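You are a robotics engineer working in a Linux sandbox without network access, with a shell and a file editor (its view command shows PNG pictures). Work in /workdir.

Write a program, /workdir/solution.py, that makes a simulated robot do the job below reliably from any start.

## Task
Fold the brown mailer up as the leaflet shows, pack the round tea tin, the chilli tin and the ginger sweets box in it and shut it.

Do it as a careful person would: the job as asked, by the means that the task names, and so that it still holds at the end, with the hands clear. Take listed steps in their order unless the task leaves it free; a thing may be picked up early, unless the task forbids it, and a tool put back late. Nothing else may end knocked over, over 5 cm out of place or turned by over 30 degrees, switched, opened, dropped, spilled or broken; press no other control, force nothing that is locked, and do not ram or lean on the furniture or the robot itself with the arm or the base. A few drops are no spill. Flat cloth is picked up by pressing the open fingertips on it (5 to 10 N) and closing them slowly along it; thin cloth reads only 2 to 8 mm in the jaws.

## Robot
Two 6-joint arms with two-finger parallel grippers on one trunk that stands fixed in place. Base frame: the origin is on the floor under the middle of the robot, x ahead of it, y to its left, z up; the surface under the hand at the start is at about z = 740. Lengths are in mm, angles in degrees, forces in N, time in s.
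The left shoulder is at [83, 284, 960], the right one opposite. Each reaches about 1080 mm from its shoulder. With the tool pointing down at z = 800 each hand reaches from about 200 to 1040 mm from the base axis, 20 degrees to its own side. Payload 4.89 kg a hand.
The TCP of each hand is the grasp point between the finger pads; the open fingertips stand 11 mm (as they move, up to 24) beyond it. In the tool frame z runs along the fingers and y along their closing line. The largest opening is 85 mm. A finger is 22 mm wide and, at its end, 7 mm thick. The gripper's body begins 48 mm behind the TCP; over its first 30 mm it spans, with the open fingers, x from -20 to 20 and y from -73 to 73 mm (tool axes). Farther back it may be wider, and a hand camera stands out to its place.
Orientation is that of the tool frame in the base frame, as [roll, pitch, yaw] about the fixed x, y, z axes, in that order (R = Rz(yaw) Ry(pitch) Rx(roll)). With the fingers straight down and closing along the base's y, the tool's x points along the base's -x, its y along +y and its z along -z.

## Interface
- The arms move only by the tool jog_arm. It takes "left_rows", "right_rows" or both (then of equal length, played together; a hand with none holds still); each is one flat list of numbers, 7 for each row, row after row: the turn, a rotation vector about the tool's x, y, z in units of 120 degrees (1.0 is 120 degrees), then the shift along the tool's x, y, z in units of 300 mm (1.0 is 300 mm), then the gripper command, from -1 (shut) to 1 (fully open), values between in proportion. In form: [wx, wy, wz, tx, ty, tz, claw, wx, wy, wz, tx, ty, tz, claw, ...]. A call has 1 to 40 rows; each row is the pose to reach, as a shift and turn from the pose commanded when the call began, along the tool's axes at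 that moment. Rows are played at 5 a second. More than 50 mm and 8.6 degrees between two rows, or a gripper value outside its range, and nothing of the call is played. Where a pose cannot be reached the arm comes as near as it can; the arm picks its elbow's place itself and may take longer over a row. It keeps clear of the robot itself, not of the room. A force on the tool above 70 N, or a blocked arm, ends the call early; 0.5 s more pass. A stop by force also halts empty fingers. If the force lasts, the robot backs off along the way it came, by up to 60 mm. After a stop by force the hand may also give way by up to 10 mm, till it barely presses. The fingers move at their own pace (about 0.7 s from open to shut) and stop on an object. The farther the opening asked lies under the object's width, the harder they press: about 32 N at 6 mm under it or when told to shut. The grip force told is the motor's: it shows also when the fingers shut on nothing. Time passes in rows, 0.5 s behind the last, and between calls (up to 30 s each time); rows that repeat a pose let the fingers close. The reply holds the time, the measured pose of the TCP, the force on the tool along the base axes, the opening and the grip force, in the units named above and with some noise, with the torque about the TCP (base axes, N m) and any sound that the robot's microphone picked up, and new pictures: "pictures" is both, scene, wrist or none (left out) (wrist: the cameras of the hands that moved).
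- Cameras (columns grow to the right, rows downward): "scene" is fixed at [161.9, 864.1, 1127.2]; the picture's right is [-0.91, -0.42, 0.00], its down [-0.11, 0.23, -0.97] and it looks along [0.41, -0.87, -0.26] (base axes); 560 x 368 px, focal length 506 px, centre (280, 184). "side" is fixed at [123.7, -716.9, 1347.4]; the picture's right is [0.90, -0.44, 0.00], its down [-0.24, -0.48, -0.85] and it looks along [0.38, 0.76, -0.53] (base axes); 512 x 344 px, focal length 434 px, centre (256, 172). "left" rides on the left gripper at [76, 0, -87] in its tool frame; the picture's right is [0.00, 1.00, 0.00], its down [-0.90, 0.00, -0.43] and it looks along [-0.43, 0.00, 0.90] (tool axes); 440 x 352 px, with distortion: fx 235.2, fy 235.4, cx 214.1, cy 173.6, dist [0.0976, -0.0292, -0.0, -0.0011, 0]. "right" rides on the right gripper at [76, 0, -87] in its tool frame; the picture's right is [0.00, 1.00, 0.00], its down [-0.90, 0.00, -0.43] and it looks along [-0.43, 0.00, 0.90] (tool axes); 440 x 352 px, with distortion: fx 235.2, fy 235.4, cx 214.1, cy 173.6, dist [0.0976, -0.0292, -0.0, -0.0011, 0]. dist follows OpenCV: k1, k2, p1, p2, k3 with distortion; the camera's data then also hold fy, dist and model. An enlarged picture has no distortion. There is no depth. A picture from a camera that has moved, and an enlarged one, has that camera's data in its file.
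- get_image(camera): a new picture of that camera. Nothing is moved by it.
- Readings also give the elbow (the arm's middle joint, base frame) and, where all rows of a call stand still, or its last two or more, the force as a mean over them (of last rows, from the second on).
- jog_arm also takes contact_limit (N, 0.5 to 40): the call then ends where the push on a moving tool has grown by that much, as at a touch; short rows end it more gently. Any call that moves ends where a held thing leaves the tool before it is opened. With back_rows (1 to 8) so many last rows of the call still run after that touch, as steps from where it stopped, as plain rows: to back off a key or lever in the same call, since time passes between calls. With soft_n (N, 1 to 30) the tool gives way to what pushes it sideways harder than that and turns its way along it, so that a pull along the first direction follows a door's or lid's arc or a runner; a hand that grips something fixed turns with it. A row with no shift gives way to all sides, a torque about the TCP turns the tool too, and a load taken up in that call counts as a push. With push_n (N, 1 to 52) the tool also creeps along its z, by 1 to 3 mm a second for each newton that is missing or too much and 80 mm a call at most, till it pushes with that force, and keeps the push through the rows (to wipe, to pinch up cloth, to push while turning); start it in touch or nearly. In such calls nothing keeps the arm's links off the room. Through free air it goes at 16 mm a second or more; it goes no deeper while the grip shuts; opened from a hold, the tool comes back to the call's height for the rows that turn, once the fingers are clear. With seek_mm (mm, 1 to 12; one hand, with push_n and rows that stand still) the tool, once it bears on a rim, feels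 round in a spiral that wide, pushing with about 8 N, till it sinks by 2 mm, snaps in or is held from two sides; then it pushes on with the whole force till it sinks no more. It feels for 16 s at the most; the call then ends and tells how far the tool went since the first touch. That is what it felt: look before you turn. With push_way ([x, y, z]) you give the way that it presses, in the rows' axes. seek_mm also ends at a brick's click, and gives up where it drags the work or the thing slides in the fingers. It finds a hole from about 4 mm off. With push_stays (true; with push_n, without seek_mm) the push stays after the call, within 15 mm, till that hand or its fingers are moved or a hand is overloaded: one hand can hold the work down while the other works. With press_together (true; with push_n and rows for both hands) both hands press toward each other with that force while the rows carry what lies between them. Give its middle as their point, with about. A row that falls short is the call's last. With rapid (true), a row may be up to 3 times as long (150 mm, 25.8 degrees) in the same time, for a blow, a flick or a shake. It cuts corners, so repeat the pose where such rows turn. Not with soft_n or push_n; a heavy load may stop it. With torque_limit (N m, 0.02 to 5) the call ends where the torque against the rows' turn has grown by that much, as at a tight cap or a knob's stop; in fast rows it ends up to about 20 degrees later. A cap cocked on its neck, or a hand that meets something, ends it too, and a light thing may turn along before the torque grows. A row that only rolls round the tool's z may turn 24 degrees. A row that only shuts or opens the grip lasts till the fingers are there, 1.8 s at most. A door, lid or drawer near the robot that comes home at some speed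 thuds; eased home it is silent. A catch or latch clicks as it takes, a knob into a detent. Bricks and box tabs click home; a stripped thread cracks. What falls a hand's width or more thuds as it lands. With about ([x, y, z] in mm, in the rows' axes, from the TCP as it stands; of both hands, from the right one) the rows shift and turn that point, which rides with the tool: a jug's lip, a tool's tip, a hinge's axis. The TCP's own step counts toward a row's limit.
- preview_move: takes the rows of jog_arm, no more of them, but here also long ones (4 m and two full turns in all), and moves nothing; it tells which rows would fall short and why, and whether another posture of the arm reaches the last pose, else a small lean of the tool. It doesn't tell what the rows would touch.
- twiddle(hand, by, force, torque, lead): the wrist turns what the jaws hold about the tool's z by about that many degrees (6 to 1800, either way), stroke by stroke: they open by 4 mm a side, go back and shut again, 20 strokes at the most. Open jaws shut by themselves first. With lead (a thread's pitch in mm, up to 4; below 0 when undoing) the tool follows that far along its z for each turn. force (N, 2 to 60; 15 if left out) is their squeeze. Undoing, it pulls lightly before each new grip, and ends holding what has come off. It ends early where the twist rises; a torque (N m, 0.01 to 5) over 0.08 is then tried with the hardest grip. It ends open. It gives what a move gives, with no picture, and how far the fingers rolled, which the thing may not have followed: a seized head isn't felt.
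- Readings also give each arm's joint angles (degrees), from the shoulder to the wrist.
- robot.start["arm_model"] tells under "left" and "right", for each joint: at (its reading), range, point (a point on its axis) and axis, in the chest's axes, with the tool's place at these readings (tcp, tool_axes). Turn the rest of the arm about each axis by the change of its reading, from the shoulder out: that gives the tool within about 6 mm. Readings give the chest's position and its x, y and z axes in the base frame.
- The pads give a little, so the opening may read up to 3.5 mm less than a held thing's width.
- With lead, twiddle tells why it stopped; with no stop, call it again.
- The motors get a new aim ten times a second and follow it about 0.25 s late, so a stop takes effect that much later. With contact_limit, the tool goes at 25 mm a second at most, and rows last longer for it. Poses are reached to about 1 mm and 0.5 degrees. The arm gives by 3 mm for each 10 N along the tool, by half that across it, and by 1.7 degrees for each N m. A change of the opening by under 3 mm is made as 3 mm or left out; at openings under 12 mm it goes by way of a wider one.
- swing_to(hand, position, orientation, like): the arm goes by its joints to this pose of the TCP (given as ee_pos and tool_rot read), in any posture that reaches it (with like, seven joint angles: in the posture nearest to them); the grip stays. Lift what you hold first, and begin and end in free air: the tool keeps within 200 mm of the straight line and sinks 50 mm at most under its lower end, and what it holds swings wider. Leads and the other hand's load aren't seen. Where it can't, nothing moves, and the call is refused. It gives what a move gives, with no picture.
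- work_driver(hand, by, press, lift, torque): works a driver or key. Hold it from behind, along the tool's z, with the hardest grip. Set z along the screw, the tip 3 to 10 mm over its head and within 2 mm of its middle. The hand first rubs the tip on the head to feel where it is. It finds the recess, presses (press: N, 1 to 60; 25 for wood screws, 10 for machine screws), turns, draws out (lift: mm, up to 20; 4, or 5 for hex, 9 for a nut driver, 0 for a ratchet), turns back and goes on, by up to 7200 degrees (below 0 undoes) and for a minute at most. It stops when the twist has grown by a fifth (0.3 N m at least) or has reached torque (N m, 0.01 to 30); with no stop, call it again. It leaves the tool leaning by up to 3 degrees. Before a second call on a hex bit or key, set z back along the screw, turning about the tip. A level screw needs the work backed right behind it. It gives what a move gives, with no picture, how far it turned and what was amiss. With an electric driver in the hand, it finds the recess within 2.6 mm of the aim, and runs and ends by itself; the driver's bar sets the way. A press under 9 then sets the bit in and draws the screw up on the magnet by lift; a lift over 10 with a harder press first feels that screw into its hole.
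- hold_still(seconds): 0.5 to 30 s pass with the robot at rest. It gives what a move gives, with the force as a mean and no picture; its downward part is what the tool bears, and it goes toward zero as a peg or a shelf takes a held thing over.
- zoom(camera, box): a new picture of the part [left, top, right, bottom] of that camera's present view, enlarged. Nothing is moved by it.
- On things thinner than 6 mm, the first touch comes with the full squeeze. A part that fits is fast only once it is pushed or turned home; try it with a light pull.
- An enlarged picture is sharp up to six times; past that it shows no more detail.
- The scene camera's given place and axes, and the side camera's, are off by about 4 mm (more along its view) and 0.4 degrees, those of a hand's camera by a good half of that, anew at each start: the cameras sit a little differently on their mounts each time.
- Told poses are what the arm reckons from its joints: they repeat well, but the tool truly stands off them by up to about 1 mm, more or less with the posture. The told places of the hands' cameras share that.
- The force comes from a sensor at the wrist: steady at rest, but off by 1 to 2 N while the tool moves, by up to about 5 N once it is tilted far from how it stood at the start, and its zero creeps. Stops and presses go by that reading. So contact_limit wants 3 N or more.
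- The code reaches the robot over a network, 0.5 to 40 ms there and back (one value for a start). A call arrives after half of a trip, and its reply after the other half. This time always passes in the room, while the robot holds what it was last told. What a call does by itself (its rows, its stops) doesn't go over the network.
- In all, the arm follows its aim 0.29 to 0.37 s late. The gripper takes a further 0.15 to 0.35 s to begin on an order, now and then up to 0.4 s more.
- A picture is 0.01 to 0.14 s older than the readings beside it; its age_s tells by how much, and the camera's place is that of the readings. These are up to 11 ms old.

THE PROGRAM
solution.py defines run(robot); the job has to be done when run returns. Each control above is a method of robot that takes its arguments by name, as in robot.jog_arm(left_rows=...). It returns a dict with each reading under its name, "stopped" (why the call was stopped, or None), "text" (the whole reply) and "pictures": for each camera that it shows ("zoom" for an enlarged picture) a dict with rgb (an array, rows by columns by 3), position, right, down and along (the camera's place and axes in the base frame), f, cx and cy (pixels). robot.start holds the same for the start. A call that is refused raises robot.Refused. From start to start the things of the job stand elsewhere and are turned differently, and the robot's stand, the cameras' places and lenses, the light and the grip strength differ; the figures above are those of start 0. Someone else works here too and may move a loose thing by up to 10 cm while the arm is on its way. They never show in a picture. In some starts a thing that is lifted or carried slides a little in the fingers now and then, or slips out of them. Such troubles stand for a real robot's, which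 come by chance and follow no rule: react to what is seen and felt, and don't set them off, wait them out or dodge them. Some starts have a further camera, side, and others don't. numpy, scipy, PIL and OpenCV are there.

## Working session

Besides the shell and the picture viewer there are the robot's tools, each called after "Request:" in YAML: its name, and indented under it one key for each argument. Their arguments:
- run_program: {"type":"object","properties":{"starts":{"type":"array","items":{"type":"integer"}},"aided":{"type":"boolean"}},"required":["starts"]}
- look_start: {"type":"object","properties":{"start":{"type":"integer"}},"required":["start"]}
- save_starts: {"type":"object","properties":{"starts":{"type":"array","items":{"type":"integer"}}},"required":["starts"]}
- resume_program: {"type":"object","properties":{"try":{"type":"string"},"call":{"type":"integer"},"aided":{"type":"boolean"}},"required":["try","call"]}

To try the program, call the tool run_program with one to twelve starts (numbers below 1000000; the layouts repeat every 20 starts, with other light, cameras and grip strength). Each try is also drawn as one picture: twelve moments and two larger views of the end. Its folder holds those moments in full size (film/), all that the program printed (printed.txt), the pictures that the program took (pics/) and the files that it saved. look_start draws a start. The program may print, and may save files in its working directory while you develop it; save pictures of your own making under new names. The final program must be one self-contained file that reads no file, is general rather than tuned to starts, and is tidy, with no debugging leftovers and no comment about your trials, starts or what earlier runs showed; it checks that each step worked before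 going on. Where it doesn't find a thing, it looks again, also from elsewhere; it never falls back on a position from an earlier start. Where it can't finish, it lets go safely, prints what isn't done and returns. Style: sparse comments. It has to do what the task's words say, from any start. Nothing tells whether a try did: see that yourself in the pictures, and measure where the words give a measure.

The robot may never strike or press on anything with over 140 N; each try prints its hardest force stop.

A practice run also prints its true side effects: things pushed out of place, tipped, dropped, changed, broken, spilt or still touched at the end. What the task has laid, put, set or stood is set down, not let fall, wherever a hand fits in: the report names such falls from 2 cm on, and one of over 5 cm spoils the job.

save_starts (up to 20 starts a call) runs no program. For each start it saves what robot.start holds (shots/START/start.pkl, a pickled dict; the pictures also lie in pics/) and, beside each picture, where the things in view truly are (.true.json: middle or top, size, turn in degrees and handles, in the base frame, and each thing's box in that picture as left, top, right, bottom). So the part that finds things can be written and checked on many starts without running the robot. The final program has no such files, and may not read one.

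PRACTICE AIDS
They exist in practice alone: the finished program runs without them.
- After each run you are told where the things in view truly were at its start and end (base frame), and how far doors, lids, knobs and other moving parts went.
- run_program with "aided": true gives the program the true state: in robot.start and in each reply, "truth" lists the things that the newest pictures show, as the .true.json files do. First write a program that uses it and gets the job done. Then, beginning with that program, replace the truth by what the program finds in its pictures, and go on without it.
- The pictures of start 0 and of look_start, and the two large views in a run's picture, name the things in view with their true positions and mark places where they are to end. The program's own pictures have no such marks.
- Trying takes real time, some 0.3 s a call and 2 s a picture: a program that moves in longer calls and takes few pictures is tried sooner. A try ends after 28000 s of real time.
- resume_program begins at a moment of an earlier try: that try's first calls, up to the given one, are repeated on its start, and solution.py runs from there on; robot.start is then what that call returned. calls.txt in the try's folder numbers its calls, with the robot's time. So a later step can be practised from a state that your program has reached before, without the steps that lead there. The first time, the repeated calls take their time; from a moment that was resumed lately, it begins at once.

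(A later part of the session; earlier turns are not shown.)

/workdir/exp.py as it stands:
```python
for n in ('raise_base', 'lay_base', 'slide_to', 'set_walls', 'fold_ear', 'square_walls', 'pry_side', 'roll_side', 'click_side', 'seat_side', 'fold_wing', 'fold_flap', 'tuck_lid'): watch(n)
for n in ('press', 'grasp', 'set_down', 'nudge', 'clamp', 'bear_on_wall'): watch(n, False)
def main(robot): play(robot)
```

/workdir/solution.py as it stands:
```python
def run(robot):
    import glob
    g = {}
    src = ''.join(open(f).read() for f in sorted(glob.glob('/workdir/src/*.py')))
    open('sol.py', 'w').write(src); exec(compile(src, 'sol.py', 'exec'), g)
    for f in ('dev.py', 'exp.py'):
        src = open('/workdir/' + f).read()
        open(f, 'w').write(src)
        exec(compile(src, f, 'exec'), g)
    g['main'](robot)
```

```bash
cd /workdir && ls && wc -l src/*.py dev.py exp.py solution.py && cat src/a_core.py
```

```text
L
M
dev.py
exp.py
geo.py
h.py
kin.py
lay.py
lib.py
mock.py
mock2.py
model.py
mont.py
old_exp.py
old_stub.py
pics
rect.py
res.pkl
runs
shots
solution.py
src
start0
steps.py
t1.py
t2.py
t3.py
t4.py
t5.py
t6.py
t7.py
t8.py
t9.py
tab.py
v
  205 src/a_core.py
  222 src/b_see.py
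  213 src/c_fold.py
   52 src/d_goods.py
   79 src/e_shut.py
  234 src/f_job.py
   86 dev.py
    3 exp.py
   10 solution.py
 1104 total
"""Folds the brown mailer, packs the two tins and the sweets box and shuts it.

Motions are written for the right hand in a frame on the work (X right, Y back, Z up from the table).
The left hand plays them mirrored, so +X is always the moving hand's own side.
"""
import re

import cv2
import numpy as np
from scipy.ndimage import map_coordinates
from scipy.optimize import least_squares
from scipy.spatial.transform import Rotation

TABLE = 740.0
OWN, BACK, ACROSS, FRONT = 0, 90, 180, 270


class Trouble(Exception):
    """A step did not work."""


def vec(*values):
    return np.array(values, float)


def sind(angle):
    return np.sin(np.radians(angle))


def cosd(angle):
    return np.cos(np.radians(angle))


def unit(angle):
    return vec(cosd(angle), sind(angle))


def spin(axis, angle):
    return Rotation.from_euler(axis, angle, degrees=True).as_matrix()


def wrap(angle, period=360):
    return (angle + period / 2) % period - period / 2


def tool(camera, lean=0, tilt=0):
    """Fingers down with the camera toward one bearing, then the body tilted toward another."""
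    return spin('z', lean) @ spin('y', tilt) @ spin('z', camera - lean) @ np.diag([1., -1, -1])


def finger_reach(opening):
    return np.sqrt(57.5 ** 2 - (opening / 2 - 5.5) ** 2) - 33


class Pose:
    def __init__(self, p, R, w):
        self.p, self.R, self.w = np.array(p, float), np.array(R, float), float(w)

    def moved(self, x=0, y=0, z=0):
        return Pose(self.p + (x, y, z), self.R, self.w)

    def drawn(self, distance):
        return Pose(self.p - distance * self.R[:, 2], self.R, self.w)

    def open(self, opening):
        return Pose(self.p, self.R, opening)

    def tip(self):
        return self.p + finger_reach(self.w) * self.R[:, 2]

    def turn_to(self, other):
        return Rotation.from_matrix(self.R.T @ other.R).as_rotvec(degrees=True)

    def toward(self, other, share):
        turn = Rotation.from_rotvec(self.turn_to(other) * share, degrees=True).as_matrix()
        return Pose(self.p + (other.p - self.p) * share, self.R @ turn, self.w + (other.w - self.w) * share)


def at(point, R, w=0, x=0, y=0):
    """The pose that puts the spot (x, y) of the fingertips' plane at the point."""
    return Pose(np.array(point, float) - R @ vec(x, y, finger_reach(w)), R, w)


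SHUT_TIP = np.array([(i * x, j * y, z) for x, y, z in ((11, 6.5, 0), (7, 13, -6.5)) for i in (1, -1) for j in (1, -1)])


def poke(point, normal, R):
    """Shut fingers that just touch the plane through the point, their lowest corner at its height."""
    corners = SHUT_TIP @ R.T
    return at(vec(*point) - normal * (corners @ normal).max() - (0, 0, corners[:, 2].min()), R)


class Frame:
    def __init__(self, x, y, yaw, z=TABLE):
        self.origin, self.yaw, self.axes = vec(x, y, z), yaw, spin('z', yaw)

    def world(self, points):
        return np.asarray(points, float) @ self.axes.T + self.origin

    def local(self, points):
        return (np.asarray(points, float) - self.origin) @ self.axes

    def moved(self, x=0, y=0, yaw=0):
        place = self.world((x, y, 0))
        return Frame(place[0], place[1], self.yaw + yaw, place[2])


class Hand:
    def __init__(self, rig, name):
        self.rig, self.name, self.side = rig, name, 1 if name == 'right' else -1
        self.flip, self.swap = np.diag([self.side, 1., 1]), np.diag([1., self.side, 1])
        self.aim = self.measured()

    def read(self, what):
        return self.rig.reply[f'{self.name}_{what}']

    def measured(self):
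        R = Rotation.from_euler('xyz', self.read('tool_rot'), degrees=True).as_matrix()
        return Pose(self.read('ee_pos'), R, np.clip(self.read('opening'), 0, 85))

    def world(self, pose, frame=None):
        frame = frame or self.rig.box
        return Pose(frame.world(self.flip @ pose.p), frame.axes @ self.flip @ pose.R @ self.swap, pose.w)

    def local(self, pose, frame=None):
        frame = frame or self.rig.box
        return Pose(self.flip @ frame.local(pose.p), self.flip @ frame.axes.T @ pose.R @ self.swap, pose.w)

    def now(self, frame=None):
        return self.local(self.aim, frame)

    def real(self, frame=None):
        return self.local(self.measured(), frame)

    def force(self):
        return self.flip @ self.rig.box.axes.T @ vec(*self.read('force'))

    def go(self, path, frame=None, step=30, turn=7, **options):
        """Plays the poses in turn; returns the reason of a stop by touch or by a loss, if any."""
        rows, last = [], self.aim
        for pose in path if isinstance(path, list) else [path]:
            pose = self.world(pose, frame)
            span = max(np.linalg.norm(pose.p - last.p) / step, np.linalg.norm(last.turn_to(pose)) / turn, 1e-3)
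            count = int(np.ceil(span))
            rows += [last.toward(pose, i / count) for i in range(1, count + 1)]
            last = pose
        stop = None
        while rows:
            played, why = self.play(rows[:40], **options)
            stop = why or stop
            rows = [] if why == 'touch' else rows[played:]
        return stop

    def play(self, poses, **options):
        rows = [np.r_[self.aim.turn_to(q) / 120, self.aim.R.T @ (q.p - self.aim.p) / 300, np.clip(q.w / 42.5 - 1, -1, 1)]
                for q in poses]
        text = self.rig.call('jog_arm', **{self.name + '_rows': np.ravel(rows).tolist()}, **options)['text']
        self.aim = poses[-1]
        if not self.rig.reply['stopped'] and 'out of reach' not in text:
            if np.linalg.norm(self.read('force')) > 45:
                raise Trouble(f'the {self.name} hand met something hard')
            return len(poses), None
        other = self.rig.other(self)
        held = other.aim
        for hand in (self, other) if self.rig.reply['stopped'] else (self,):
            hand.aim = hand.measured().open(hand.aim.w)
        if 'held thing left' in text:
            outcome = max(int(re.search(r'in row (\d+)', text).group(1)) - 1, 0), 'loss'
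        elif 'contact_limit' in options and 'as was asked' in text:
            outcome = len(poses), 'touch'
        else:
            raise Trouble(f'the {self.name} arm was stopped: {self.rig.reply["stopped"] or "out of reach"}')
        if np.linalg.norm(held.p - other.aim.p) > 2:
            other.play([held] * 2)
        return outcome

    def feel(self, start, way, least=3.0, steps=8):
        """Steps on from the start until something resists; returns how far off it lay, or None."""
        self.go([start] * 3, step=8)
        self.free_force, origin = self.force(), self.real().p
        for i in range(1, steps + 1):
            self.go([start.moved(*(way * 2 * i))] * 3)
            push = (self.free_force - self.force()) @ way
            if push > least:
                return (self.real().p - origin) @ way - push / 25
        return None


class Rig:
    def __init__(self, robot):
        self.robot, self.reply = robot, robot.start
        self.box = Frame(400, -180, -90)
        self.left, self.right = Hand(self, 'left'), Hand(self, 'right')
        self.clicks = 0

    def other(self, hand):
        return self.left if hand is self.right else self.right

    def call(self, control, **arguments):
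        self.reply = getattr(self.robot, control)(**arguments)
        self.clicks += sum(line.count('click') for line in self.reply['text'].splitlines() if line.startswith('heard'))
        return self.reply

    def wait(self, seconds):
        self.call('hold_still', seconds=seconds)
```

```bash
cd /workdir && cat src/b_see.py src/c_fold.py
```

```text
# Right half of the blank. Panel: parent, a point of its crease, the crease's axis, outline.
EAR = [(85, 57), (134.7, 57), (134.7, 94.7), (110, 108.7), (85, 110.7)]
PANELS = {
    'base': (None, (0, 0), (1, 0), [(0, -54), (88, -54), (88, 54), (0, 54)]),
    'front': ('base', (0, -54), (-1, 0), [(0, -54), (85, -54), (85, -112.7), (10.5, -112.7), (7, -105), (0, -102)]),
    'back': ('base', (0, 54), (1, 0), [(0, 54), (85, 54), (85, 113), (0, 113)]),
    'front_ear': ('front', (85, 0), (0, -1), [(x, -y) for x, y in EAR]),
    'back_ear': ('back', (85, 0), (0, -1), EAR),
    'outer': ('base', (88, 0), (0, -1), [(88, -55.3), (147.3, -55.3), (147.3, 55.3), (88, 55.3)]),
    'top': ('outer', (147.3, 0), (0, -1), [(147.3, -52), (154, -52), (154, 52), (147.3, 52)]),
    'inner': ('top', (154, 0), (0, -1), [(154, -51), (211, -48.3), (211, 48.3), (154, 51)]),
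    'lid': ('back', (0, 113), (1, 0), [(0, 113), (77, 113), (77, 217.3), (0, 217.3)]),
    'wing': ('lid', (77, 0), (0, -1), [(77, 116), (105, 130), (126.7, 160), (126.7, 193.5), (77, 210.5)]),
    'flap': ('lid', (0, 217.3), (1, 0), [(0, 217.3), (72.3, 217.3), (72.3, 255), (60, 270), (0, 270)]),
}
FLAT = {}
WALLS = dict(front=88, back=90)
TRAY = dict(front=90, back=90, front_ear=90, back_ear=90, outer=90, top=90, inner=90)
SHUT = dict(TRAY, lid=90, wing=90, flap=90)


def panels(folds):
    placed, shapes = {None: (np.eye(3), np.zeros(3))}, {}
    for name, (parent, point, axis, outline) in PANELS.items():
        R0, t0 = placed[parent]
        R, point = Rotation.from_rotvec(vec(*axis, 0) * folds.get(name, 0), degrees=True).as_matrix(), vec(*point, 1.5)
        R, t = placed[name] = R0 @ R, t0 + R0 @ (point - R @ point)
        half = np.c_[outline, np.full(len(outline), 1.5)] @ R.T + t
        shapes[name, 1], shapes[name, -1] = half, half * (-1, 1, 1)
    return shapes


def edge_points(polygons, spacing=4):
    return np.vstack([np.linspace(a, b, int(np.linalg.norm(b - a) / spacing) + 1, endpoint=False)
                      for polygon in polygons for a, b in zip(polygon, np.roll(polygon, -1, 0))])


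def distance_to(mask):
    return cv2.distanceTransform((~mask).astype(np.uint8), cv2.DIST_L2, cv2.DIST_MASK_PRECISE)


def grown(mask, size):
    return cv2.dilate(mask.astype(np.uint8), np.ones((size, size), np.uint8)) > 0


class View:
    """A picture with its pixels sorted into table, card and the goods' colours."""
    FINE = 2

    def __init__(self, camera, picture):
        self.camera, self.picture = camera, picture
        self.axes = np.array([picture[k] for k in ('right', 'down', 'along')], float)
        rgb = cv2.GaussianBlur(np.float32(picture['rgb']), (0, 0), 0.7)
        rgb = cv2.resize(rgb, None, fx=self.FINE, fy=self.FINE, interpolation=cv2.INTER_LINEAR) + 1
        self.size = rgb.shape[:2]
        glare = rgb[..., 0] > 248
        green = (rgb[..., 1] > 1.06 * rgb[..., 0]) & (rgb[..., 1] > 1.04 * rgb[..., 2]) & (rgb[..., 1] > 60) & (rgb[..., 1] < 245)
        if green.mean() > 0.02:
            cast = np.median(rgb[green], 0) / (120, 145, 127)
            rgb = np.float32(rgb * cast[1] / cast)
        r, g, b = cv2.split(rgb)
        hue, saturation, value = cv2.split(cv2.cvtColor(rgb, cv2.COLOR_RGB2HSV))
        lit, warm = value > 45, (r - b) / (r + b) > np.where(glare, 0.035, 0.085)
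        self.table = lit & ~warm & (hue > 45) & (hue < 175) & (saturation > 0.07)
        self.card = lit & warm & (hue > 17) & (hue < 110)
        self.colours = {
            'blue': lit & (hue > 200) & (hue < 255) & (saturation > 0.25),
            'red': lit & ((hue < 14) | (hue > 340)) & (saturation > 0.3),
            'yellow': lit & (hue > 40) & (hue < 80) & (g - b > 0.3 * g),
        }
        self.to_card, self.to_table = distance_to(self.card) / self.FINE, distance_to(self.table) / self.FINE

    def project(self, points, fix):
        """Pixels of the fine picture; fix is the camera's shift and turn on its mount."""
        seen = ((points - self.picture['position']) @ self.axes.T - fix[:3]) @ Rotation.from_rotvec(fix[3:], degrees=True).as_matrix()
        x, y = np.clip(seen[:, :2] / np.maximum(seen[:, 2:], 1), -1.4, 1.4).T
        dist = self.picture.get('dist')
        k1, k2, p1, p2, k3 = np.zeros(5) if dist is None else dist
        r2 = x * x + y * y
        scale = 1 + k1 * r2 + k2 * np.minimum(r2, 1.7) ** 2 + k3 * r2 ** 3
        x, y = x * scale + 2 * p1 * x * y + p2 * (r2 + 2 * x * x), y * scale + p1 * (r2 + 2 * y * y) + 2 * p2 * x * y
        f = self.picture['f']
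        return np.c_[f * x + self.picture['cx'], self.picture.get('fy', f) * y + self.picture['cy']] * self.FINE - 0.5

    def inside(self, pixels, margin=3):
        return ((pixels > margin) & (pixels < vec(*self.size[::-1]) - 1 - margin)).all(1)

    def sample(self, image, pixels, order=1):
        return map_coordinates(image, pixels.T[::-1], order=order, mode='nearest')

    def blobs(self, colour):
        """Outlines of patches of the colour, and of things on the table that show it in part, as under gloss."""
        for mask in (self.colours[colour], ~self.table):
            mask = cv2.morphologyEx(np.uint8(mask), cv2.MORPH_OPEN, np.ones((5, 5), np.uint8))
            mask = cv2.morphologyEx(mask, cv2.MORPH_CLOSE, np.ones((7, 7), np.uint8))
            for contour in cv2.findContours(mask, cv2.RETR_LIST, cv2.CHAIN_APPROX_NONE)[0]:
                x, y, width, height = cv2.boundingRect(contour)
                if width > 15 and self.colours[colour][y:y + height, x:x + width].mean() > 0.15:
                    yield contour

    def drawn(self, polygons, fix):
        mask = np.zeros(self.size, np.uint8)
        for polygon in polygons:
            pixels = np.int32(self.project(edge_points([polygon], 20), fix) * 16)
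            cv2.fillPoly(mask, [pixels], 1, shift=4)
        return mask > 0


class Plan:
    """The table from above, pieced together from several views."""
    CELL, CORNER, SHAPE = 4.0, vec(60, -800), (230, 350)

    def __init__(self, views, fixes):
        cells = self.CORNER + self.CELL * np.indices(self.SHAPE).reshape(2, -1).T
        points = np.c_[cells, np.full(len(cells), TABLE)]
        self.card, self.table = np.zeros((2, *self.SHAPE), np.float32)
        for view in views:
            pixels = view.project(points, fixes[view.camera])
            weight = view.inside(pixels) * (1 if view.camera in ('left', 'right') else 0.3)
            self.card += (view.sample(view.card, pixels, 0) * weight).reshape(self.SHAPE)
            self.table += (view.sample(view.table, pixels, 0) * weight).reshape(self.SHAPE)

    def cell(self, point):
        return tuple(np.clip(np.round((point[:2] - self.CORNER) / self.CELL), 0, np.array(self.SHAPE) - 1).astype(int).tolist())

    def find_blank(self):
        votes = np.pad(np.float32(np.sign(self.card - self.table)), 80)
        best = (0, None)
        for yaw in range(-180, 180, 4):
            shape = np.zeros((161, 161), np.uint8)
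            for polygon in panels(FLAT).values():
                cv2.fillPoly(shape, [np.int32((polygon @ spin('z', yaw).T)[:, 1::-1] / self.CELL * 16 + 80 * 16)], 1, shift=4)
            template = np.float32(2.0 * shape - grown(shape, 11))
            score = cv2.matchTemplate(votes, template, cv2.TM_CCORR) / np.abs(template).sum()
            if score.max() > best[0]:
                place = self.CORNER + self.CELL * vec(*np.unravel_index(score.argmax(), score.shape))
                best = (score.max(), Frame(*place, yaw))
        return best[1] if best[0] > 0.45 else None


def fit_mailer(views, fixes, folds, frame, calibrate=False):
    """Lays the mailer's outline on the border between card and table. Returns the frame and the share that agrees."""
    shapes = panels(folds)
    loose = ('lid', 'wing', 'flap', 'front_ear', 'back_ear') if folds and 'lid' not in folds else ()
    points = edge_points([polygon for (name, _), polygon in shapes.items() if name not in loose])
    cameras = sorted({view.camera for view in views}) if calibrate else []
    spread = np.r_[1e3, 1e3, 1e3, 1.0, np.tile([2, 2, 2, 0.2, 0.2, 0.2], len(cameras))]
    state = np.zeros(len(spread))

    def unpack(state):
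        found = dict(fixes, **{camera: state[4 + 6 * i:10 + 6 * i] for i, camera in enumerate(cameras)})
        return frame.moved(*state[:3]), found

    def gaps(state):
        place, found = unpack(state)
        return np.concatenate([view.sample(border, view.project(place.world(rim), found[view.camera])) - state[3]
                               for view, border, rim in zip(views, borders, rims)])

    borders = [view.to_card - view.to_table for view in views]
    for scale in (8, 3, 1, 0.5):
        place, found = unpack(state)
        rims = []
        for view in views:
            fix = found[view.camera]
            pixels = view.project(place.world(points), fix)
            depth = view.sample(distance_to(~view.drawn([place.world(p) for p in shapes.values()], fix)), pixels)
            clear = np.minimum(view.sample(view.to_card, pixels), view.sample(view.to_table, pixels)) < 1
            rims.append(points[view.inside(pixels, 8) & (depth < 2.2) & clear])
        if sum(map(len, rims)) < 25:
            return frame, 0.0

        def residuals(state):
            gap = gaps(state) / scale
            return np.r_[np.sign(gap) * np.sqrt(np.log1p(gap ** 2)) * min(1, scale), state / spread]

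        state = least_squares(lambda s: residuals(s - 100), state + 100, diff_step=1e-3, x_scale=np.minimum(spread, 1), max_nfev=25).x - 100
    place, found = unpack(state)
    share = np.mean(np.abs(gaps(state)) < 1.5)
    if calibrate and share > 0.6:
        fixes.update(found)
    return place, share


class Good:
    def __init__(self, name, colour, length, width, height):
        self.name, self.colour, self.width, self.height, self.round = name, colour, width, height, length == width
        ring = unit(np.arange(0, 360, 10)).T * width / 2 if self.round else vec((1, 1), (1, -1), (-1, -1), (-1, 1)) * (width, length) / 2
        self.corners = np.vstack([np.c_[ring, np.full(len(ring), z)] for z in (0.5, height - 0.5)])
        self.length, self.radius = length, np.linalg.norm(ring, axis=1).max()
        self.frame = None

    def distance(self, points):
        """From its outline on the table."""
        offset = np.abs(self.frame.local(points)[:, :2])
        if self.round:
            return np.linalg.norm(offset, axis=1) - self.radius
        return np.linalg.norm(np.maximum(offset - (self.width / 2, self.length / 2), 0), axis=1)

    def find(self, view, fix, floor=0):
        """The best fitting blob of its colour as (misfit in mm, frame), or None. A box's long side is the frame's Y."""
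        ways, found = unit(np.arange(0, 360, 15)), []
        for contour in view.blobs(self.colour):
            pixels = np.float64(contour[:, 0])
            if not view.inside(pixels).all():
                continue
            ray = vec(*((pixels.mean(0) / view.FINE - (view.picture['cx'], view.picture['cy'])) / view.picture['f']), 1) @ view.axes
            depth = (TABLE + floor + self.height / 2 - view.picture['position'][2]) / ray[2]
            per_pixel = depth / view.picture['f'] / view.FINE
            if depth < 0 or not 0.5 < cv2.contourArea(contour) * per_pixel ** 2 / (np.pi * self.radius * self.width / 2) < 3:
                continue
            x, y, _ = view.picture['position'] + depth * ray

            def gaps(s):
                outline = view.project(Frame(s[0], s[1], s[2], TABLE + floor).world(self.corners), fix)
                return ((outline @ ways).max(0) - (pixels @ ways).max(0)) * per_pixel + s[3]

            for yaw in (-90,) if self.round else (-150, -90, -30):
                fit = least_squares(lambda s: np.r_[gaps(s), s[3], 1e-3 * (s[2] - yaw)], (x, y, yaw, 0), loss='soft_l1')
                found.append((np.abs(gaps(fit.x)).mean(), Frame(*fit.x[:2], wrap(fit.x[2] + 90, 180) - 90)))
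        return min(found, key=lambda item: item[0], default=None)


DOWN = vec(0, 0, -1)
GRIP_X = -28
REST = at((230, -10, 190), tool(OWN, OWN, 15))


def press(hand, x, y, lean, opening=0, depth=8):
    def spot(z):
        return at((x, y, z), tool(OWN, OWN, lean), opening, x=11)

    hand.go([spot(110), spot(14)])
    hand.go(spot(-depth), step=5)


def leave(hand):
    pose = hand.now()
    pose = pose.open(pose.w + 8 if pose.w else 0)
    hand.go([pose.moved(z=20), pose.moved(z=115), REST])


def front_grip(base, wall, opening=0, load=0, hinge=55):
    """Fingers on the front wall, with the base swung up about the back crease and the wall about its own."""
    y, z = (108 - load) * unit(base) + 34 * unit(base + wall)
    return at((GRIP_X, hinge - y, 1.5 + z), tool(OWN, BACK, base + wall - 90), opening)


def raise_base(hand, pin):
    """Pins the back wall, pries the rest of the blank up by its front edge and takes that edge in the fingers."""
    def pinning(z):
        return at((20 - GRIP_X, 95, z), tool(315, 45, 44), y=-6.5)

    def finger(y, z, opening=50):
        return at((GRIP_X, y, z), tool(OWN, FRONT, 6), opening, y=opening / 2)

    def arc(angle, slack=0):
        y, z = (166.7 - np.interp(angle, [0, 8, 25, 50, 80], [2, 3, 4, 6, 13]) + slack) * unit(angle)
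        return finger(crease - y, floor + z)

    pin.go([pinning(120), pinning(14)])
    pin.go(pinning(-8), step=5)
    hand.go([finger(-96, 120), finger(-96, 12)])
    floor = hand.feel(finger(-96, 7), DOWN)
    if floor is None:
        raise Trouble('the blank was not felt')
    floor = 4 - floor
    hand.go([finger(-96, 8), finger(-120, 8)])
    edge = hand.feel(finger(-119, floor), vec(0, 1, 0), least=3.5)
    if edge is None:
        raise Trouble('the front edge was not felt')
    crease = edge - 119 + 166.7
    hand.go([arc(a) for a in range(0, 76, 3)], step=15)
    hand.go([arc(a, np.interp(a, [25, 35, 70], [25, 8, 0])) for a in range(69, 20, -6)])
    hand.rig.box = hand.rig.box.moved(y=crease - 54)
    hand.go([finger(54 - 166.7 * cosd(a), 166.7 * sind(a) - np.interp(a, [26, 45], [10, 24]), np.interp(a, [45, 70], [50, 25]))
             for a in range(26, 73, 4)] + [front_grip(70, 20, 20)] + [front_grip(70, 20)] * 4)
    if hand.read('opening') < 1.5:
        raise Trouble('the front wall is not in the fingers')
    hand.go([front_grip(a, f, load=load) for a, f, load in ((76, 16, 1.5), (82, 12, 3), (88, 9, 4.5), (92, 8, 4.5))])
    pin.go([pinning(20), pinning(40).moved(40, 30), pinning(150).moved(160, 30), REST.moved(z=30)])


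def lay_base(hand):
    """Creases the back wall well past square, then lays the base down, which stands up the front wall."""
    hand.go([front_grip(a, np.interp(a, [92, 130], [8, -8]), load=np.interp(a, [92, 140], [4.5, 3]))
             for a in [*range(96, 136, 5), 136, 136, 136]])
    hand.go([front_grip(a, np.interp(a, [110, 130], [3, -8]), load=np.interp(a, [90, 110, 140], [-4, 0, 3]))
             for a in range(130, 74, -6)])
    hand.go([front_grip(a, np.interp(a, [0, 70], [90, 5]), load=np.interp(a, [0, 20, 55, 70], [0, 1, 1, -2]))
             for a in range(70, -1, -5)] + [front_grip(0, 90, hinge=54)] * 2)


def slide_to(hand, frame):
    grip = hand.now()
    hand.rig.box = frame
    hand.go([grip.moved(z=1), grip, grip], step=15, turn=4)


def wall_poke(end, angle, radius=50, tilt=5):
    """Shut fingers against the outside of the back (end = 1) or front (end = -1) wall."""
    R, normal = tool(OWN, 90 * end, tilt), vec(0, -end * sind(angle), cosd(angle))
    point = vec(-30, end * (54 + radius * cosd(angle)), 1.5 + radius * sind(angle))
    return at(point - normal * (1.5 + (SHUT_TIP @ R.T @ normal).max()), R)


def set_walls(hand, holder):
    """Overbends the back and front walls so that they stay upright."""
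    def back(angle, radius=50):
        return wall_poke(1, angle, radius, np.interp(angle, [95, 140], [38, 8]))

    def above(y, z=260):
        return at((-30, y, z), tool(OWN))

    press(holder, 172, 0, 25, opening=72, depth=10)
    grip = hand.now().open(30)
    hand.go([grip] * 3 + [grip.moved(0, -15, 70)])
    hand.go([above(-20), above(200, 250), wall_poke(1, 48, 205, 10), wall_poke(1, 62, 200, 20), wall_poke(1, 76, 200, 30),
             back(90, 200), back(92, 125), back(95)] + [back(a) for a in [*range(100, 150, 8), 150, 150]])
    hand.rig.wait(30)
    hand.go([back(a) for a in range(142, 90, -8)] + [back(85).moved(y=15), back(85, 150).moved(y=25), above(120)])
    hand.go([above(-40), above(-125, 100), above(-125, 18)] + [wall_poke(-1, a).moved(0, -6, -10) for a in (45, 55)]
            + [wall_poke(-1, a) for a in [*range(70, 151, 8), 152, 152]])
    hand.rig.wait(30)
    hand.go([wall_poke(-1, a) for a in range(142, 68, -8)] + [wall_poke(-1, 70).moved(z=50)])
    leave(holder)


def ear_poke(end, angle):
    out, normal = vec(cosd(angle), -end * sind(angle), 0), vec(-sind(angle), -end * cosd(angle), 0)
    if end > 0:
        forward, outward = np.interp(angle, [10, 100], [0, 19]), np.interp(angle, [50, 150], [45, 14])
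    else:
        forward, outward = np.interp(angle, [0, 40, 90, 140], [4, 2, -3, -5]), np.interp(angle, [30, 80], [32, 22])
    point = vec(85, end * 55, 7 + 4 * max(0, sind(angle))) + np.interp(angle, [30, 60], [38, 33]) * out - 1.5 * normal
    return poke(point, normal, spin('x', forward) @ spin('y', outward) @ tool(FRONT))


def fold_ear(hand, end):
    start, last = ear_poke(end, -15).moved(y=22 if end > 0 else -8), ear_poke(end, 70)
    way = [start.moved(50, -70, 100), start.moved(60, 0, 60)] if end > 0 else [start.moved(z=75)]
    hand.go(way + [start] + [ear_poke(end, a) for a in [*range(-15, 155, 10), 155, 155]])
    hand.rig.wait(15)
    hand.go([ear_poke(end, a) for a in range(143, 70, -12)] + [last, last.moved(50, 0, 75)])


def square_walls(hand):
    def back(y):
        return poke((70, y, 30), vec(0, -1, 0), spin('x', -22) @ spin('y', 45) @ tool(FRONT))

    def front(y):
        return poke((65, -y, 40), vec(0, 1, 0), spin('y', 8) @ tool(FRONT))

    behind, before = back(82), front(105)
    way = [behind.moved(110, 0, 50), behind.moved(40, 0, 8), behind]
    hand.go([behind.moved(110, -60, 80)] + way + [back(y) for y in (72, 64, 59, 56, 54.5, 54.5, 54.5, 60, 72)] + way[::-1])
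    hand.go([before.moved(70, 0, 60), before.moved(z=40), before]
            + [front(y) for y in (80, 70, 62, 57, 54.5, 54.5, 54.5, 60, 75)] + [front(80).moved(z=50)])


def pry_side(hand):
    """Bends the inner wall up by its edge, far enough for a finger to get under it afterwards."""
    def finger(x, z):
        return at((x, 0, z), tool(FRONT, OWN, 5), 40, y=-20)

    def arc(angle, load):
        return finger(*(vec(crease, floor) + 6.7 * unit(max(angle / 2, angle - 16)) + (57 - load) * unit(angle)))

    hand.go([finger(221, 90), finger(221, 10)])
    floor = hand.feel(finger(221, 3), DOWN)
    if floor is None:
        raise Trouble('the table was not felt')
    floor, free = 3 - floor, hand.free_force
    edge = hand.feel(finger(217, floor), vec(-1, 0, 0), least=3.5)
    if edge is None:
        raise Trouble('the side edge was not felt')
    crease, load, last = 217 - edge - 63.7, 2.0, 0
    for angle in (8, 22, 40, 58, 78):
        hand.go([arc(a, load) for a in [*np.linspace(last, angle, 5), angle, angle]], step=10)
        push = (hand.force() - free)[::2] @ unit(angle)
        load, last = load + np.clip((4.5 - push) / 3.5, -1, 1), angle
    hand.go([arc(a, np.interp(a, [30, 45, 78], [-20, -6, load])) for a in range(70, 25, -8)])


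def roll_pose(outer, inner, radius, opening=None):
    """One finger on the inner wall; with no opening given, the other leans on the upright outer wall."""
    touch = (vec(88, 1.5) + 59.3 * unit(outer) + 6.7 * unit(outer + np.clip(inner - outer - 20, 20, 88))
             + radius * unit(inner) + 1.5 * unit(inner - 90))
    normal, pad, lean = unit(inner + 90), touch, 42
    for _ in range(4):
        if opening is None:
            span = pad - (89, min(50, pad[1]))
            lean, width = np.degrees(np.arctan2(span[1], -span[0])), np.hypot(*span)
        else:
            width = np.clip((pad[1] - 16) / sind(lean), 0, opening)
        across, up = unit(180 - lean), unit(90 - lean)
        corners = np.array([0 * across, 6.5 * across, 13 * across + 6.5 * up])
        if inner > 180 - lean - 1e-9:
            pad = touch - corners[np.argmax(corners @ normal)]
        else:
            pad = touch - normal * (corners @ normal).max() - 3 * across
    return at((pad[0], -4, pad[1]), tool(FRONT, OWN, lean), width, y=width / 2)


def rolled(inner):
    return roll_pose(90, inner, np.interp(inner, [150, 190, 218, 246], [16, 21, 30, 50]))


def roll_side(hand):
    """Stands the outer wall up against the ears and rolls the inner wall over them."""
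    def rising(outer):
        return roll_pose(outer, outer + np.interp(outer, [40, 88], [54, 58]), np.interp(outer, [40, 88], [18, 16]), 36)

    start = rising(0).moved(62)
    hand.go([hand.now().moved(30, 0, 10), start.moved(z=30), start, start.moved(-30), start.moved(-50)]
            + [rising(a) for a in range(0, 89, 4)] + [rolled(150)])
    hand.go([rolled(a) for a in [*range(154, 247, 4), 246, 246]], turn=4)


def astride(opening, z, x=84.6):
    return at((x, -4, z), tool(FRONT), opening)


def click_side(hand):
    """Pinches the double wall low down, then eases off so that the tabs drop into their slots."""
    hand.go([astride(18, 14.5, 80), astride(10, 15, 83)] + [astride(0, 15.5)] * 4)
    hand.go([astride(0, 15.5, 87)] * 2 + [astride(13, 15, 88)] * 4)
    hand.go([astride(13, 9, 88)] * 2, step=2)
    hand.go([astride(30, 11)] * 4 + [astride(30, 75)])


def seat_side(hand):
    hand.go([astride(0, 75)] * 4 + [astride(0, 67)])
    hand.go([astride(0, 53)] * 3, step=4)
```

```bash
cd /workdir && cat src/d_goods.py src/e_shut.py src/f_job.py
```

```text
SLANT = tool(FRONT, FRONT, 15)


def finger_room(good, frame, others):
    """How near the opened fingers come to the other goods."""
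    x = np.array([-1, 1])[:, None, None] * (good.width / 2 + vec(8, 24))[:, None] + np.zeros(3)
    fingers = frame.world(np.c_[x.ravel(), np.tile([-11, 0, 11], 4), np.zeros(12)])
    return min((other.distance(fingers).min() for other in others), default=100)


def grasp(hand, good, floor=0):
    """Goes down round the good and shuts the fingers; tells whether it is held."""
    grip = at((0, 0, floor + good.height - 13), SLANT, good.width)
    wide = grip.open(good.width + (10 if floor else 20))
    hand.go(wide.moved(z=32), good.frame)
    if hand.go(wide, good.frame, contact_limit=8) is None:
        hand.go([grip.open(good.width - 10)] * 5, good.frame)
        if abs(hand.read('opening') - good.width) < 4.5:
            return True
    hand.go([hand.now(good.frame).open(wide.w)] * 4 + [wide.moved(z=80)], good.frame)
    return False


def holds(hand, good):
    return abs(hand.read('opening') - good.width) < 5


def set_down(hand, good, way, frame):
    """Carries the good along the way, lowers it till it stands and lets go. Returns its height, or None if it was lost."""
    way = [pose.open(good.width - 10) for pose in way]
    for pose in way:
        if hand.go(pose, frame) or not holds(hand, good):
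            hand.go([hand.now(frame).moved(z=40).open(good.width + 10)] * 2, frame)
            return None
    hand.go(way[-1].moved(z=good.height - 20 - way[-1].open(good.width).tip()[2]), frame, contact_limit=4)
    pose = hand.now(frame).open(good.width + 5)
    hand.go([pose] * 4 + [pose.drawn(30)], frame)
    return pose.open(good.width).tip()[2] - (good.height - 13)


def nudge(hand, start, end, y):
    """Pushes a good along the tray's floor with the shut fingers."""
    def spot(x, z=11):
        return at((x, y, z), SLANT)

    off = end + 4 * np.sign(start - end)
    hand.go([spot(start, 42)] * 4)
    if hand.go(spot(start), contact_limit=5) is None:
        hand.go([spot(end), spot(end), spot(off)], step=8)
    hand.go(hand.now().moved(z=90))


def clamp(hand):
    grip = at((84.6, -22, 40), spin('x', 15) @ tool(FRONT), 34)
    hand.go([grip.drawn(90).moved(30), grip.drawn(45), grip]
            + [at((84.6, -22, 40), grip.R, w) for w in (20, 12, 0, 0, 0, 0)])
    if not 6 < hand.read('opening') < 14:
        raise Trouble(f'the {hand.name} wall is not in the fingers')


def unclamp(hand):
    grip = hand.now().open(30)
    hand.go([grip] * 4 + [grip.drawn(50), grip.drawn(80).moved(40), REST])


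def wing_poke(angle):
    out, normal = vec(cosd(angle), -sind(angle), 0), vec(-sind(angle), -cosd(angle), 0)
    R = spin('x', np.interp(angle, [0, 90, 160], [-12, 8, 25])) @ spin('y', np.interp(angle, [0, 90], [45, 30])) @ tool(FRONT)
    return poke(vec(77, 54.5, 73) + 35 * out - 1.5 * normal, normal, R)


def fold_wing(hand):
    start, last = wing_poke(-20).moved(y=10), wing_poke(70)
    hand.go([start.moved(60, -80, 50), start.moved(60, 0, 20), start] + [wing_poke(a) for a in [*range(-15, 166, 10), 165]])
    hand.rig.wait(10)
    hand.go([wing_poke(a) for a in range(153, 70, -12)] + [last, last.moved(60, -30, 40), REST])


def along(angle):
    """The direction that is tipped forward from the vertical by the angle."""
    return vec(0, -sind(angle), cosd(angle))


def on_lid(angle, distance=104.3):
    return vec(0, 55, 60.5) + distance * along(angle)


def fold_flap(hand):
    def grip(bend, opening=0, radius=24):
        lid = -bend / 8.5
        point = on_lid(lid) + (10, 0, 0) + radius * along(lid + bend)
        return at(point, spin('x', lid + bend) @ tool(OWN, OWN, 15), opening)

    hand.go([grip(0, 40, 85).moved(60, -70), grip(0, 40, 85), grip(0, 40)] + [grip(0)] * 5)
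    if hand.read('opening') < 1.5:
        raise Trouble('the flap is not in the fingers')
    hand.go([grip(a) for a in [*range(6, 85, 6), 85, 85, *range(79, 49, -6)]] + [grip(48, 30)] * 4 + [grip(48, 30, 75)])


def bear_on_wall(hand):
    """Holds the tray down with one finger on the wall's top, out of the lid's way."""
    def spot(z):
        return at((86, 20, z), tool(FRONT, OWN, 35), 16, y=8)

    hand.go([spot(120).moved(40), spot(68).moved(3)])
    hand.go([spot(62)] + [spot(52)] * 3, step=5)


def cage(lid):
    """The rear finger on the lid, the front one bending the flap in."""
    flap = lid + np.interp(lid, [0, 22, 42, 54, 70], [46, 70, 100, 115, 113])
    lean = np.interp(lid, [25, 54, 70], [0, 6, 14])
    pad = on_lid(lid) + 30 * along(flap) + 1.5 * along(flap - 90)
    normal, across = along(lid - 90), along(lean - 90)
    width = np.clip(((on_lid(lid) - pad) @ normal + 1.5) / (across @ normal), 40, 80)
    return at(pad + across * width / 2, spin('x', lean) @ tool(OWN), width)


def tuck_lid(hand):
    def pushing(lid):
        point = on_lid(lid, lid - 20) + 1.5 * along(lid - 90)
        return at(point, spin('x', np.interp(lid, [70, 80], [14, 0])) @ tool(OWN), 80, y=-40)

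    hand.go([cage(0).moved(0, -40, 40), cage(0).moved(z=40), cage(0)])
    hand.go([cage(a) for a in range(2, 71, 2)], step=10)
    hand.go([pushing(a) for a in [70, 70, 70, *range(72, 91, 2), 90]], step=10)
    hand.go([pushing(90).moved(z=-3.5)] * 3, step=3)
    hand.rig.wait(20)
    hand.go([pushing(90).moved(z=10), pushing(90).moved(z=110)], step=15)


class Job(Rig):
    def __init__(self, robot):
        super().__init__(robot)
        self.fixes = {camera: np.zeros(6) for camera in ('left', 'right', 'scene', 'side')}
        self.tea = Good('round tea tin', 'blue', 49, 49, 22)
        self.chilli = Good('chilli tin', 'red', 43, 43, 24)
        self.ginger = Good('ginger sweets box', 'yellow', 70, 42, 20)
        self.goods = [self.tea, self.chilli, self.ginger]
        self.plan = self.start_place = self.station = None

    def view(self, hand, pose=None, frame=None):
        if pose is not None:
            hand.go([pose, pose], frame, step=45, turn=8)
        return View(hand.name, self.robot.get_image(camera=hand.name)['pictures'][hand.name])

    def aside(self, hand):
        hand.go(at((400, 20, 310), tool(FRONT), 85), step=45, turn=8)

    def survey(self):
        views = [View(camera, picture) for camera, picture in self.reply['pictures'].items()]
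        for hand in (self.left, self.right):
            hand.go(hand.now().moved(z=320 - hand.now().tip()[2]))
        blank = Plan(views, self.fixes).find_blank()
        for x, y in ((80, 50), (300, 50), (80, 250)):
            if blank is None:
                views += [self.view(hand, at((x + 80, y, 330), tool(FRONT), 85)) for hand in (self.left, self.right)]
                blank = Plan(views, self.fixes).find_blank()
        if blank is None:
            raise Trouble('the mailer was not found')
        self.box = Frame(*blank.world((0, 75, 0))[:2], -90)
        for hand in (self.right, self.left):
            self.aside(self.other(hand))
            for _ in range(2):
                near = [self.view(hand, at((0, 0, 300), tool(camera), 85)) for camera in (OWN, FRONT, ACROSS)]
                blank = Plan(near, self.fixes).find_blank() or blank
                place, share = fit_mailer(near, self.fixes, FLAT, blank, calibrate=True)
                if share > 0.6:
                    break
            views += near
        views.append(self.view(self.left, at((330, 10, 300), tool(FRONT), 85)))
        self.box, self.plan = place, Plan(views, self.fixes)
        for good in self.goods:
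            if not self.spot(good, views[-4:]):
                self.search(good)
        self.choose_places()

    def choose_places(self):
        """Where both arms have room, given the leaflet at the back."""
        free = np.uint8(self.plan.table + self.plan.card >= 1)
        for good in self.goods:
            cv2.circle(free, self.plan.cell(good.frame.origin)[::-1], int((good.radius + 30) / Plan.CELL), 1, -1)
        free = cv2.morphologyEx(free, cv2.MORPH_CLOSE, np.ones((4, 4), np.uint8))
        x = self.box.origin[0]
        (row, first), (_, last) = self.plan.cell(vec(x + 230, -320)), self.plan.cell(vec(x, 0))
        blocked = np.flatnonzero((free[row:, first:last] == 0).sum(1) >= 4)
        limit = x + 230 + Plan.CELL * (blocked[0] if len(blocked) else 100)
        self.start_place = Frame(max(min(x + 25, limit - 290, 470), x - 15), -150, -90)
        x = np.clip(limit - 190, 410, 480)
        self.station = Frame(x, np.interp(x, [410, 480], [-125, -145]), np.interp(x, [410, 480], [-82, -88]))

    def spot(self, good, views, floor=0):
        found = [good.find(view, self.fixes[view.camera], floor) for view in views]
        found = [item for item in found if item and item[0] < 1.3]
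        if found:
            good.frame = min(found, key=lambda item: item[0])[1]
        return bool(found)

    def search(self, good):
        square = Frame(*self.box.origin[:2], -90)
        self.left.go(self.left.now().moved(z=max(0, 290 - self.left.now().tip()[2])))
        for x, y, camera in ((330, 60, FRONT), (330, -60, FRONT), (200, 0, OWN), (520, 60, FRONT), (330, 200, FRONT)):
            if self.spot(good, [self.view(self.left, at((x, y, 300), tool(camera), 85), square)]):
                return
        raise Trouble(f'the {good.name} was not found')

    def locate(self, hand, folds):
        """Finds the mailer again, wherever it has got to."""
        views = []
        for camera in (FRONT, OWN):
            if not views:
                hand.go(hand.now().moved(z=max(0, 250 - hand.now().tip()[2])), step=45)
            views.append(self.view(hand, at((0, 40 if folds else 75, 280), tool(camera), 85)))
            place, share = fit_mailer(views, self.fixes, folds, self.box)
            if share < 0.6:
                starts = [self.box.moved(x, y) for x in (-70, 0, 70) for y in (-70, 0, 70)]
                place, share = max((fit_mailer(views, self.fixes, folds, start) for start in starts), key=lambda item: item[1])
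            if share >= 0.6:
                self.box = place
                return views[-1]
        raise Trouble('the mailer does not look as it should')

    def pick(self, good):
        hand = self.left
        for _ in range(5):
            aim = good.frame
            over = at((0, 0, good.height + 85), SLANT, 85)
            hand.go(hand.now().moved(z=max(0, 100 - hand.now().tip()[2])))
            if not self.spot(good, [self.view(hand, over, aim)]):
                self.search(good)
                continue
            if np.linalg.norm(good.frame.origin - aim.origin) > 30:
                continue
            others = [other for other in self.goods if other is not good]
            if good.round:
                turns = [Frame(*good.frame.origin[:2], -90 + turn) for turn in (0, 25, -25, 50, -50, 80, -80)]
                good.frame = max(turns, key=lambda frame: min(finger_room(good, frame, others), 8))
            if grasp(hand, good):
                return
        raise Trouble(f'the {good.name} could not be picked up')

    def in_the_way(self, point, radius):
        x, y, _ = self.station.local(point)
        return x > -(285 if y < 130 + radius else 170) - radius

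    def parking_place(self, good):
        room = distance_to(self.plan.table < 1) * Plan.CELL
        places = [vec(x, y, TABLE) for x in range(300, 720, 10) for y in range(60, 420, 10)]
        places = [p for p in places if not self.in_the_way(p, good.radius + 10) and room[self.plan.cell(p)] > good.radius + 15
                  and all(other.distance(p[None])[0] > good.radius + 30 for other in self.goods if other is not good)]
        if not places:
            raise Trouble(f'no free place for the {good.name}')
        return Frame(*min(places, key=lambda p: np.linalg.norm(p - good.frame.origin))[:2], -90)

    def clear_way(self):
        for good in sorted(self.goods, key=lambda good: -good.frame.origin[1]):
            for _ in range(3):
                if not self.in_the_way(good.frame.origin, good.radius):
                    break
                self.pick(good)
                place = self.parking_place(good)
                above = at((0, 0, good.height + 19), SLANT, good.width)
                way = [self.left.now(place).moved(z=32), above, above.moved(z=-24)]
                if set_down(self.left, good, way, place) is None:
                    self.search(good)
                else:
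                    good.frame = place
                    self.left.go(above.moved(z=70).open(good.width + 5), place)

    def place_blank(self):
        hand, target = self.right, self.start_place
        self.left.go(self.left.now().moved(z=max(0, 150 - self.left.now().tip()[2])))
        self.left.go(REST.moved(80, 0, 40), target)
        for _ in range(3):
            self.locate(hand, FLAT)
            if np.abs(target.local(self.box.origin)).max() < 28 and abs(self.box.yaw - target.yaw) < 9:
                return
            hand.go([at((0, 0, z), tool(FRONT), 80) for z in (150, 12)], step=45)
            hand.go(at((0, 0, -2), tool(FRONT), 80), step=4)
            slide_to(hand, target)
        self.locate(hand, FLAT)

    def stand_walls(self):
        raise_base(self.right, self.left)
        lay_base(self.right)
        slide_to(self.right, self.station)
        set_walls(self.right, self.left)
        self.locate(self.right, WALLS)
        self.right.go(REST)

    def fold_ears(self):
        left, right = self.left, self.right
        press(right, 50, -9, 22)
        for end in (1, -1):
            fold_ear(left, end)
        left.go(REST)
        press(left, 50, -9, 22)
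        leave(right)
        for end in (1, -1):
            fold_ear(right, end)
        square_walls(right)

    def roll_sides(self):
        for hand in (self.right, self.left):
            pry_side(hand)
            roll_side(hand)
            click_side(hand)
            seat_side(hand)
            leave(self.left)
        leave(self.right)

    def pack(self):
        hand = self.left
        self.locate(self.right, TRAY)
        self.right.go(REST.moved(z=60))
        for good, (x, y), slant, push in ((self.tea, (17, 23), 15, (-25, 1.5)), (self.ginger, (-20, 1), 15, (17, -8)),
                                          (self.chilli, (20, -22), 4, None)):
            for _ in range(3):
                self.pick(good)
                spot = at((x, y, good.height - 10), tool(FRONT, FRONT, slant), good.width)
                gate = at((190, -5, good.height + 70), SLANT, good.width)
                height = set_down(hand, good, [hand.now().moved(z=80), gate, spot.moved(z=80), spot.moved(z=30)], self.box)
                if height is not None:
                    break
                self.search(good)
            good.frame = self.box.moved(-x, y)
            if push:
                nudge(hand, *push, y)
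            hand.go(hand.now().moved(z=max(0, 100 - hand.now().tip()[2])))
            hand.go(gate.open(hand.aim.w))
        view = self.locate(hand, TRAY)
        for good in self.goods:
            self.spot(good, [view], 3)
        hand.go(REST.moved(z=60))

    def fold_lid(self):
        left, right = self.left, self.right
        clamp(left)
        slide_to(left, Frame(max(self.station.origin[0], 470), -140, -90))
        fold_wing(right)
        clamp(right)
        unclamp(left)
        fold_wing(left)
        fold_flap(left)
        unclamp(right)

    def shut(self):
        bear_on_wall(self.right)
        tuck_lid(self.left)
        self.left.go(REST)
        leave(self.right)
        self.locate(self.right, SHUT)
        self.right.go(REST)

    def steps(self):
        return [self.survey, self.clear_way, self.place_blank, self.stand_walls, self.fold_ears, self.roll_sides,
                self.pack, self.fold_lid, self.shut]


def run(robot):
    job = Job(robot)
    for step in job.steps():
        step()
```

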